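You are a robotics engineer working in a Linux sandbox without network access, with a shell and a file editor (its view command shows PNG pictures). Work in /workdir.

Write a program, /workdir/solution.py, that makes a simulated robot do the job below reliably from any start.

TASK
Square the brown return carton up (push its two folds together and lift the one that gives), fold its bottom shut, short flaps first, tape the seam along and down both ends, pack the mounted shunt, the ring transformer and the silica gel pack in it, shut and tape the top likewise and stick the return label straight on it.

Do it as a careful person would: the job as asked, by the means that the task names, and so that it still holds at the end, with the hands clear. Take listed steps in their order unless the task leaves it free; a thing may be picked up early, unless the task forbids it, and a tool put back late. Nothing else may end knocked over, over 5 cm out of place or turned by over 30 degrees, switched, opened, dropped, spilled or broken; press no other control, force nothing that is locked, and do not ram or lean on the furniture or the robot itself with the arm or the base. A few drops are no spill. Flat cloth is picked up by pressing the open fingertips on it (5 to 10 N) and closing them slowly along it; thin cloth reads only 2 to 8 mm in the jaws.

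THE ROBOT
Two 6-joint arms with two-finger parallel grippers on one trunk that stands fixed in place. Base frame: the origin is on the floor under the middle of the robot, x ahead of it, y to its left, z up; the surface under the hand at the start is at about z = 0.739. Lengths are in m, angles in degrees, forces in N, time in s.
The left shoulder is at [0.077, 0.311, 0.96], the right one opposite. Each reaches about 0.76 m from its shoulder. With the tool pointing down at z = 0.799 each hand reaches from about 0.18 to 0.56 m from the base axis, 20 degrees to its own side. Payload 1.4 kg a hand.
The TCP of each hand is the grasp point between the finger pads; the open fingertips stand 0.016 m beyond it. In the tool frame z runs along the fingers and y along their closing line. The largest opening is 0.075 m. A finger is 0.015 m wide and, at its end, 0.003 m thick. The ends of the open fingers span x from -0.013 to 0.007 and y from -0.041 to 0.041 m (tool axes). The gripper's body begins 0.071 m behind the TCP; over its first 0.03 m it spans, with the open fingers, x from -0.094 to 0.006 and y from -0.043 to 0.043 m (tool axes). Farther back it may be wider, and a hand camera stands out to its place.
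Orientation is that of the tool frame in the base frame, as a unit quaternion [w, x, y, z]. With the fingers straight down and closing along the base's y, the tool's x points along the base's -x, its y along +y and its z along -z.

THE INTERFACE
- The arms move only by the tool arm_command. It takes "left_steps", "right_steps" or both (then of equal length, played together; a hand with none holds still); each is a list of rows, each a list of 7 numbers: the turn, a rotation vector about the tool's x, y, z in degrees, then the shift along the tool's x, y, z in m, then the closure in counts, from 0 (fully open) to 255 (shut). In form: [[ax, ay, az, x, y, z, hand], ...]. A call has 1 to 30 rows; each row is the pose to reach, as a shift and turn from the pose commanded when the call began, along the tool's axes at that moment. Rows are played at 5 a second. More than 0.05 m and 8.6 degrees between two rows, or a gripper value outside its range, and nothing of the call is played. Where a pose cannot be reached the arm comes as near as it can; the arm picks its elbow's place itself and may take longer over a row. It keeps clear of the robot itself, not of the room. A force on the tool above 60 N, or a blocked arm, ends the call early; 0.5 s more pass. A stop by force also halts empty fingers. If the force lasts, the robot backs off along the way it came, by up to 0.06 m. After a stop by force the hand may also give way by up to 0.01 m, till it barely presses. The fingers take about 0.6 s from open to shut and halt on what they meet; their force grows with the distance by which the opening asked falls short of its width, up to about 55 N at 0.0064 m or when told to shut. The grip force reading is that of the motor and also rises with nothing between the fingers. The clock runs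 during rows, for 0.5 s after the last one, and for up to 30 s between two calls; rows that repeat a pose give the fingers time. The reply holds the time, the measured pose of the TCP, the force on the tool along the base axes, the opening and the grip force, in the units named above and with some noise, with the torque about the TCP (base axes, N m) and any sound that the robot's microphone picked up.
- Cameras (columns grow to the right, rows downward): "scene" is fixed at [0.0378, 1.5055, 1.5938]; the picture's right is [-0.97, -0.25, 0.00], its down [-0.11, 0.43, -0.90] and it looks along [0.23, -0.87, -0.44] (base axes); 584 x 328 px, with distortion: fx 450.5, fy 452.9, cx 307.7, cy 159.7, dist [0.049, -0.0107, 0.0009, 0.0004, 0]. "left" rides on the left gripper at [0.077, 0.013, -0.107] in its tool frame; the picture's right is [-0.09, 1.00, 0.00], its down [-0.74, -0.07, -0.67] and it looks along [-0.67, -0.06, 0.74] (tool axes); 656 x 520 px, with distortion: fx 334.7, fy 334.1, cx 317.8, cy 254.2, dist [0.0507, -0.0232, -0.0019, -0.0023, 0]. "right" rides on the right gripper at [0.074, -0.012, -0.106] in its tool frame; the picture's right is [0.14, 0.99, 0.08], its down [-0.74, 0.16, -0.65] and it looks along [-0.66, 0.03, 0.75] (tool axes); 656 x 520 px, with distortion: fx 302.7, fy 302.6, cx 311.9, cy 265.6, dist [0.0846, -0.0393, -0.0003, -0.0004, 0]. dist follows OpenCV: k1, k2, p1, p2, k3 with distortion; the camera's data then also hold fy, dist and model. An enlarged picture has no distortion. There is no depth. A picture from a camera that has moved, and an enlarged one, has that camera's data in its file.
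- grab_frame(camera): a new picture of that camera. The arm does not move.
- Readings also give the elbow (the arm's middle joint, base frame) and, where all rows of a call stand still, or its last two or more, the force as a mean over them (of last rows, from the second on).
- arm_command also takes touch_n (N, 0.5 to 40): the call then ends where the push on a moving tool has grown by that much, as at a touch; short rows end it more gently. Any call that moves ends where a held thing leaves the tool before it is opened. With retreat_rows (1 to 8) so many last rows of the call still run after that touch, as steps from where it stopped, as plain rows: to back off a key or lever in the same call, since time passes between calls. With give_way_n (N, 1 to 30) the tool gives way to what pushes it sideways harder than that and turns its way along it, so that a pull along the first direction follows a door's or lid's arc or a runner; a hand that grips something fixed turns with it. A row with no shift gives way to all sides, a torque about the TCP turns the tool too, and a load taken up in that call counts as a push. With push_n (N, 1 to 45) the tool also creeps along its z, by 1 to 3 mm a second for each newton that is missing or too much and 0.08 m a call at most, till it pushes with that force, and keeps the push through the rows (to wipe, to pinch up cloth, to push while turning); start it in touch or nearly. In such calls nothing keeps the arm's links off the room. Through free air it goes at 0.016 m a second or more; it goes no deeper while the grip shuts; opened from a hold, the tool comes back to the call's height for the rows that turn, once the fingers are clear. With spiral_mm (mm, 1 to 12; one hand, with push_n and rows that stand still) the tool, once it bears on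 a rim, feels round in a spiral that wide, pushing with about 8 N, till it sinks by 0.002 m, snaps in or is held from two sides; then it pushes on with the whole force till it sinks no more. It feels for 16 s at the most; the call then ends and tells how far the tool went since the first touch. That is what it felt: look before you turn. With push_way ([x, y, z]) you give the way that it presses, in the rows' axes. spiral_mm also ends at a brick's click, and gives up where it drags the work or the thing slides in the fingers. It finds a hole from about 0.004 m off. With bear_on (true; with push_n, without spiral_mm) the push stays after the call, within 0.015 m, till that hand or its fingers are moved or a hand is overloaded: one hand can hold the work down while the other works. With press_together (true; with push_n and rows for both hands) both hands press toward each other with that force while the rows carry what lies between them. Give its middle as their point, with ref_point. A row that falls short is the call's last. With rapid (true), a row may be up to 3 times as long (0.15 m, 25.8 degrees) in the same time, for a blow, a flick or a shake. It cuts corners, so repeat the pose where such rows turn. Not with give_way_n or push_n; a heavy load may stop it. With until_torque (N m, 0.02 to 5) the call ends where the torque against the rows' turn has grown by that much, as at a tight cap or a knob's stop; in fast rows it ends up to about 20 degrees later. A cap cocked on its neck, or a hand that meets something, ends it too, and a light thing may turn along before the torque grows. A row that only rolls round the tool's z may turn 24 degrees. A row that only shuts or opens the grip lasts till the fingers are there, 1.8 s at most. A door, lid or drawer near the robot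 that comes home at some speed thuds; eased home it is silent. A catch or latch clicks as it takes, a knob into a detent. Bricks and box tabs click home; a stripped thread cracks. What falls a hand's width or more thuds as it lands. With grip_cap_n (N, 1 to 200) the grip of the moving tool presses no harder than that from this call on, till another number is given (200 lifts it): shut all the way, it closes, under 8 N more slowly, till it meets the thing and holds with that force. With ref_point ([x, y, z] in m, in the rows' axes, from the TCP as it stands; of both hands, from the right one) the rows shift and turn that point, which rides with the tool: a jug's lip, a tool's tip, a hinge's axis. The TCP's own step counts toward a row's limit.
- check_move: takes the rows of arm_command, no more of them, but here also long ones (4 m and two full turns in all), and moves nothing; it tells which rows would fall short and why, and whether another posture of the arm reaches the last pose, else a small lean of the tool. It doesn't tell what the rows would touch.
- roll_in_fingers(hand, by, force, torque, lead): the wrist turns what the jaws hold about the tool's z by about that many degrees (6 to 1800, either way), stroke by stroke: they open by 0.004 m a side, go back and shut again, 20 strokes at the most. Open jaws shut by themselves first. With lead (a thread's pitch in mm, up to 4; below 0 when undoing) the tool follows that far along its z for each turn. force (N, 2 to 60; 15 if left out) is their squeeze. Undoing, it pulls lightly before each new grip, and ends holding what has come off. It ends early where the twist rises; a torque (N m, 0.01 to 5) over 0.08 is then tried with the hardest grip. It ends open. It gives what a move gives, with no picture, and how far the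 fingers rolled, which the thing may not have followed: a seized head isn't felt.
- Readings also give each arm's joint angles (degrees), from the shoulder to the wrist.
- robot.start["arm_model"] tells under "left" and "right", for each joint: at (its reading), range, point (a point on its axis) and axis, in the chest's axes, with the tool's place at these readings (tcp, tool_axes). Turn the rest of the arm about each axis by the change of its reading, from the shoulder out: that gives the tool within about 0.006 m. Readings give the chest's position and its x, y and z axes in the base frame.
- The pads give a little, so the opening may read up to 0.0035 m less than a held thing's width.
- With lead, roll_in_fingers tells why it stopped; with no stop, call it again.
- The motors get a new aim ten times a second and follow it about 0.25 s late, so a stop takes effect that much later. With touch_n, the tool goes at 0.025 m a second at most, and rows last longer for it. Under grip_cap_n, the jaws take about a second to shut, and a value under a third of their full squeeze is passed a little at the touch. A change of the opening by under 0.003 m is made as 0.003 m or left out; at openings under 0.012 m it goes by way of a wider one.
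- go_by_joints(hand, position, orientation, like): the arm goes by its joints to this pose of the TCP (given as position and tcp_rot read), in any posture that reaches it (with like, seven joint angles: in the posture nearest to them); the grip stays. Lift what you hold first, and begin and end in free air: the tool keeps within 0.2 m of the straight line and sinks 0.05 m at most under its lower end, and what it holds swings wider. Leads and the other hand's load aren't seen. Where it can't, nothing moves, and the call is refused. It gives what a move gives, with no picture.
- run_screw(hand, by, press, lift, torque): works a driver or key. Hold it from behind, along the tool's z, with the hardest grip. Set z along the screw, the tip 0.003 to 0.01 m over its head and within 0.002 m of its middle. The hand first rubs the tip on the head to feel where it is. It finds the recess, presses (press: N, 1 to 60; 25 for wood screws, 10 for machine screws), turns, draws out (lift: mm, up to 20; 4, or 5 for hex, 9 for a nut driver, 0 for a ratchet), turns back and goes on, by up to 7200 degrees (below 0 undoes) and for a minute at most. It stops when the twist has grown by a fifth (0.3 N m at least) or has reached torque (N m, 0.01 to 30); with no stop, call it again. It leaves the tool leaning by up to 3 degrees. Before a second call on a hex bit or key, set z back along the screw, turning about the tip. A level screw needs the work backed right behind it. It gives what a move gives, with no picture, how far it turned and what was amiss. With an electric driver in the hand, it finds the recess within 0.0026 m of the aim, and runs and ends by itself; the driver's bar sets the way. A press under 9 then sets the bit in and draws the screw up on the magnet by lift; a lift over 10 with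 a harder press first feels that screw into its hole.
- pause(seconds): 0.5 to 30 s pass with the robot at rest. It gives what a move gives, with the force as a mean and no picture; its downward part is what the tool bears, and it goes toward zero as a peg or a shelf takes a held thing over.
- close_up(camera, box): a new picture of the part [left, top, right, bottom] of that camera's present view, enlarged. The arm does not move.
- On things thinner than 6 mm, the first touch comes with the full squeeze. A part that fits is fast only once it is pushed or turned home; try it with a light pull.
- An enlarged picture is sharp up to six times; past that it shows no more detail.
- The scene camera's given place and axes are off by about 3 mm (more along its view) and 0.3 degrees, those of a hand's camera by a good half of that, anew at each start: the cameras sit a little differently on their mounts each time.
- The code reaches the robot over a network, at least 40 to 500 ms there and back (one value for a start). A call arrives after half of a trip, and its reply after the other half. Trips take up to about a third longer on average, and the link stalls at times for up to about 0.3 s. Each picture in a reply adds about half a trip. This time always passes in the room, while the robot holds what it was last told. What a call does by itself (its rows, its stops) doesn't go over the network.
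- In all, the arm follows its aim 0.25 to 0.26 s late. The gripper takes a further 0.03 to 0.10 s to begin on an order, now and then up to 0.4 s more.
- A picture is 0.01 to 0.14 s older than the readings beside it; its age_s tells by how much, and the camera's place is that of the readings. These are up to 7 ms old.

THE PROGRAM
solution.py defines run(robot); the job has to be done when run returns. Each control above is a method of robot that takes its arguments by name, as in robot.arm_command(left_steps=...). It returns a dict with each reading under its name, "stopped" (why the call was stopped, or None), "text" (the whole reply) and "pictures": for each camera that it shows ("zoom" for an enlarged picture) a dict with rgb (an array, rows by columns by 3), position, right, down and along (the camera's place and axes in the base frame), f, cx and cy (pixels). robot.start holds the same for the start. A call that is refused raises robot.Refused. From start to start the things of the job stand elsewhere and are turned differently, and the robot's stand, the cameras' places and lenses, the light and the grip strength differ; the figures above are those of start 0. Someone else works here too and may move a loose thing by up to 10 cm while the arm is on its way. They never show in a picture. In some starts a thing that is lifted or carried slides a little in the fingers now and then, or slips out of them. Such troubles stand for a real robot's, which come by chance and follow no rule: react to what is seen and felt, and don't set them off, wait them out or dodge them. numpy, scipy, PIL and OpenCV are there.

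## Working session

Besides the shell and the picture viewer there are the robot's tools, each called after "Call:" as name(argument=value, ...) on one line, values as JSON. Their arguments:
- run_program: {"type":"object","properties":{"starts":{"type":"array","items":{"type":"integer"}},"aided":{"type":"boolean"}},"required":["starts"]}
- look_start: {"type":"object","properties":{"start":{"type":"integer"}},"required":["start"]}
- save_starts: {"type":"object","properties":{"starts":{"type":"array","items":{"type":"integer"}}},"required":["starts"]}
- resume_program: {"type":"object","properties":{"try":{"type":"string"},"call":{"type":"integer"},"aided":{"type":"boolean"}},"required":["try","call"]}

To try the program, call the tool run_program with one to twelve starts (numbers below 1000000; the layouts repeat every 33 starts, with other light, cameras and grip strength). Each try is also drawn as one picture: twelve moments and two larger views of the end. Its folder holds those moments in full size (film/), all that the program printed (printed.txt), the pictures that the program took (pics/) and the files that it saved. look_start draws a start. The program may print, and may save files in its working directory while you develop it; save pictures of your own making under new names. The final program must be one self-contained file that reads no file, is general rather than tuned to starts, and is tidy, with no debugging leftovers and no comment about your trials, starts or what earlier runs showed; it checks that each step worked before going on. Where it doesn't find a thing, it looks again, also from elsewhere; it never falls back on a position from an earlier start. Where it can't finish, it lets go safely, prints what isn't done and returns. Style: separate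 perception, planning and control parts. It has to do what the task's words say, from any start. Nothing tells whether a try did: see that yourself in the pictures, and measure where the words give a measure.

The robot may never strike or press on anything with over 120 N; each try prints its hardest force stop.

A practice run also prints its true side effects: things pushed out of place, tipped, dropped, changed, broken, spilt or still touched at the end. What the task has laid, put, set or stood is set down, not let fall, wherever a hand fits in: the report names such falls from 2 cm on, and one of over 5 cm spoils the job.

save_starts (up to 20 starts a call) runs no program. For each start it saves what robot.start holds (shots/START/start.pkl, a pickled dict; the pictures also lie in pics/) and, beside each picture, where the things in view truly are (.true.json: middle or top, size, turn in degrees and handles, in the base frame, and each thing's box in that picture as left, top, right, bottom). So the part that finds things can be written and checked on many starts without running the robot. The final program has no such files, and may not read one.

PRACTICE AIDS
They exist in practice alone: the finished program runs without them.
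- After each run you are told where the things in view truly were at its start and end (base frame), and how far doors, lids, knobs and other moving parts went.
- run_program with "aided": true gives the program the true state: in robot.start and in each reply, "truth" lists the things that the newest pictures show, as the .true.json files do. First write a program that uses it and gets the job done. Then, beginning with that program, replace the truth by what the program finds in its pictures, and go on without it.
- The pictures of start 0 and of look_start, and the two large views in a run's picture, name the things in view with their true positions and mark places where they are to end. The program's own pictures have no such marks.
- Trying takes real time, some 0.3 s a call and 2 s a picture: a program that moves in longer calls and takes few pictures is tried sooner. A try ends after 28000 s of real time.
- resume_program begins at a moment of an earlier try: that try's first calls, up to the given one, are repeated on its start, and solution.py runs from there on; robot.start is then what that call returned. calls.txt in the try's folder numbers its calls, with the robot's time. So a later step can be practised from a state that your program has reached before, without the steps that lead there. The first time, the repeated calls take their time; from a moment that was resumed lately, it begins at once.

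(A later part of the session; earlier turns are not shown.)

```bash
cd /workdir && for r in 022 024 025 040 046; do echo "== $r"; awk '/^def run\(robot\):/{c++} c==1' runs/${r}_start9/solution.py | grep -v '^_run' | cut -c1-260 | head -24; done
```

```text
== 022
def run(robot):
    job=resume(robot,'019_start9/cal'); b=job.bot; C=job.carton; ex,ey=C.R[:,0],C.R[:,1]
    RL=frame(ey*cosd(60)-Z*sind(60),x=-ex); RR=frame(-ex*cosd(32)-Z*sind(32),x=-ey); b.grip('right',OPEN)
    for R_ in (RL,RL@rot(Z,180.)): print(b['left'].model.joints([finger(C([.02,-.14,.01]),R_)]))
    L=finger(C([.02,-.142,.0085]),RL); R=finger(C([.270,-.04,.003]),RR,.075)
    job.travel('left',L+Z*.04); b.go('left',L,pace=.006); b.settle('left'); rep(job,'left'); state(job,'l0',cam='left')
    b.go('left',L+ey*.014,pace=.003); rep(job,'left'); state(job,'l1',cam='left')
    b.touch('left',unit(-Z+.4*ey),.03); rep(job,'left'); print('tip',C.local(b['left'].pose(TIP)))
    L=b['left'].pose; b['left'].bearing=True; b.go('left',Step(L,force=-8*Z)); state(job,'l2',cam='left')
    job.travel('right',R+Z*.04); b.go('right',R,pace=.006); b.settle('right'); rep(job,'right')
    R=R-ex*.016; b.go('right',R,pace=.004); rep(job,'right'); state(job,'in',cam='right')
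    for th in (10,20,35,50,70,90):
        b.go('right',R+Z*.15*(sind(th)-sind(2))-ex*(.15*(1-cosd(th))+.003),pace=.005); rep(job,'right'); state(job,th,r=.25)
    finish(job)
== 024
def run(robot):
    job=resume(robot,'023_start9/end'); b=job.bot; C=job.carton; ex,ey=C.R[:,0],C.R[:,1]
    RR=frame(-ex*cosd(32)-Z*sind(32),x=-ey)
    R=finger(C([.270,-.04,.003]),RR,.075)-ex*.012
    def arc(th): return R+Z*.15*(sind(th)-sind(2))-ex*(.15*(1-cosd(th)))
    now=80
    for th in (65,50,35,20,8):
        b.go('right',*[arc(t) for t in np.arange(now,th-1,-3.)],pace=.008); state(job,th,r=.25); now=th
    b.pause(10); state(job,'later',r=.25)
    finish(job)
== 025
def run(robot):
    job=resume(robot,'023_start9/end'); b=job.bot; C=job.carton; ex,ey=C.R[:,0],C.R[:,1]
    RR=frame(-ex*cosd(32)-Z*sind(32),x=-ey)
    R=finger(C([.270,-.04,.003]),RR,.075)-ex*.012
    def arc(th): return R+Z*.15*(sind(th)-sind(2))-ex*(.15*(1-cosd(th)))
    b.go('right',*[arc(t) for t in np.arange(80,148,3.)],pace=.012); state(job,146,r=.25)
    b.go('right',*[arc(t) for t in np.arange(146,70,-3.)],pace=.012); state(job,'back',r=.25)
    L=b['left'].goal; b.go('left',Step(L,force=0*Z)); b['left'].bearing=False; b.go('left',L-ey*.03+Z*.03); state(job,'free'); B0=sync(job); checkpoint(job,'sq')
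    job.rest('left')
    B1=Pose([.46,0.03,job.table+.1316],np.column_stack([-Y,-Z,X]))
    quarter(job,B0,B1); sync(job)
    finish(job)
== 040
def run(robot):
    job=resume(robot,'033_start9/end'); b=job.bot
    for h in ('right','left'):
        if h=='left': job.rest(h)
        state(job); W=work_frame(job); W1=Pose([.43,0,W.p[2]],rot(Z,-90.)); pinch_up(job,OTHER[h],4,W.R[:,0]*SIDE[h],W1*W.inverse() if h=='right' else None)
        if h=='right': fake(job,W1*W.inverse())
        state(job); W=work_frame(job)
        p=Pair(job,W,1,152,hands=(h,),shift=-W.R[:,1]*.02); F=p.bend(4.5); b.pause(3); p.release(F)
        checkpoint(job,h)
    finish(job)

== 046
def run(robot):
    job=resume(robot,'040_start9/end'); b=job.bot
    job.things['beyond reach']=Boxes.between([.78,-1,.7],[1.2,1,1.03]); job.things['feeder']=Boxes([.583,-.44,.78],rot(Z,-127.),[.055,.07,.04])
    state(job); turn_carton(job,np.array([.45,0]),-32); W=work_frame(job)
    p=Pair(job,W,0,93); F=p.bend(5.); b.pause(2); p.release(F); job.rest('right'); state(job); W=work_frame(job); checkpoint(job,'long')
    hold_both(job,W,-.04,32,F=15); W=work_frame(job); S=job.S=W*Pose(Z*.002,rot(Z,180.))
    if DRY: job.things['carton']=job.things['carton'][:4]
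    G=gun_truth(job); job.things['red tape gun']=GUN_BOXES.at(G); take_gun(job,G,gun_grip(0,25.,-.055))
    G=Pose([.43,-.3,G.p[2]],rot(Z,95.)); put_gun(job,G); b.robot.grab_frame(camera='right'); G2=G if DRY else gun_truth(job)
    H=gun_grip(1,15.,-.055); take_gun(job,G2,H)
    job.travel('right',S*gun_at(-.155,-.05,0)*H); checkpoint(job,'ready')
    tape(job)
    finish(job)
```

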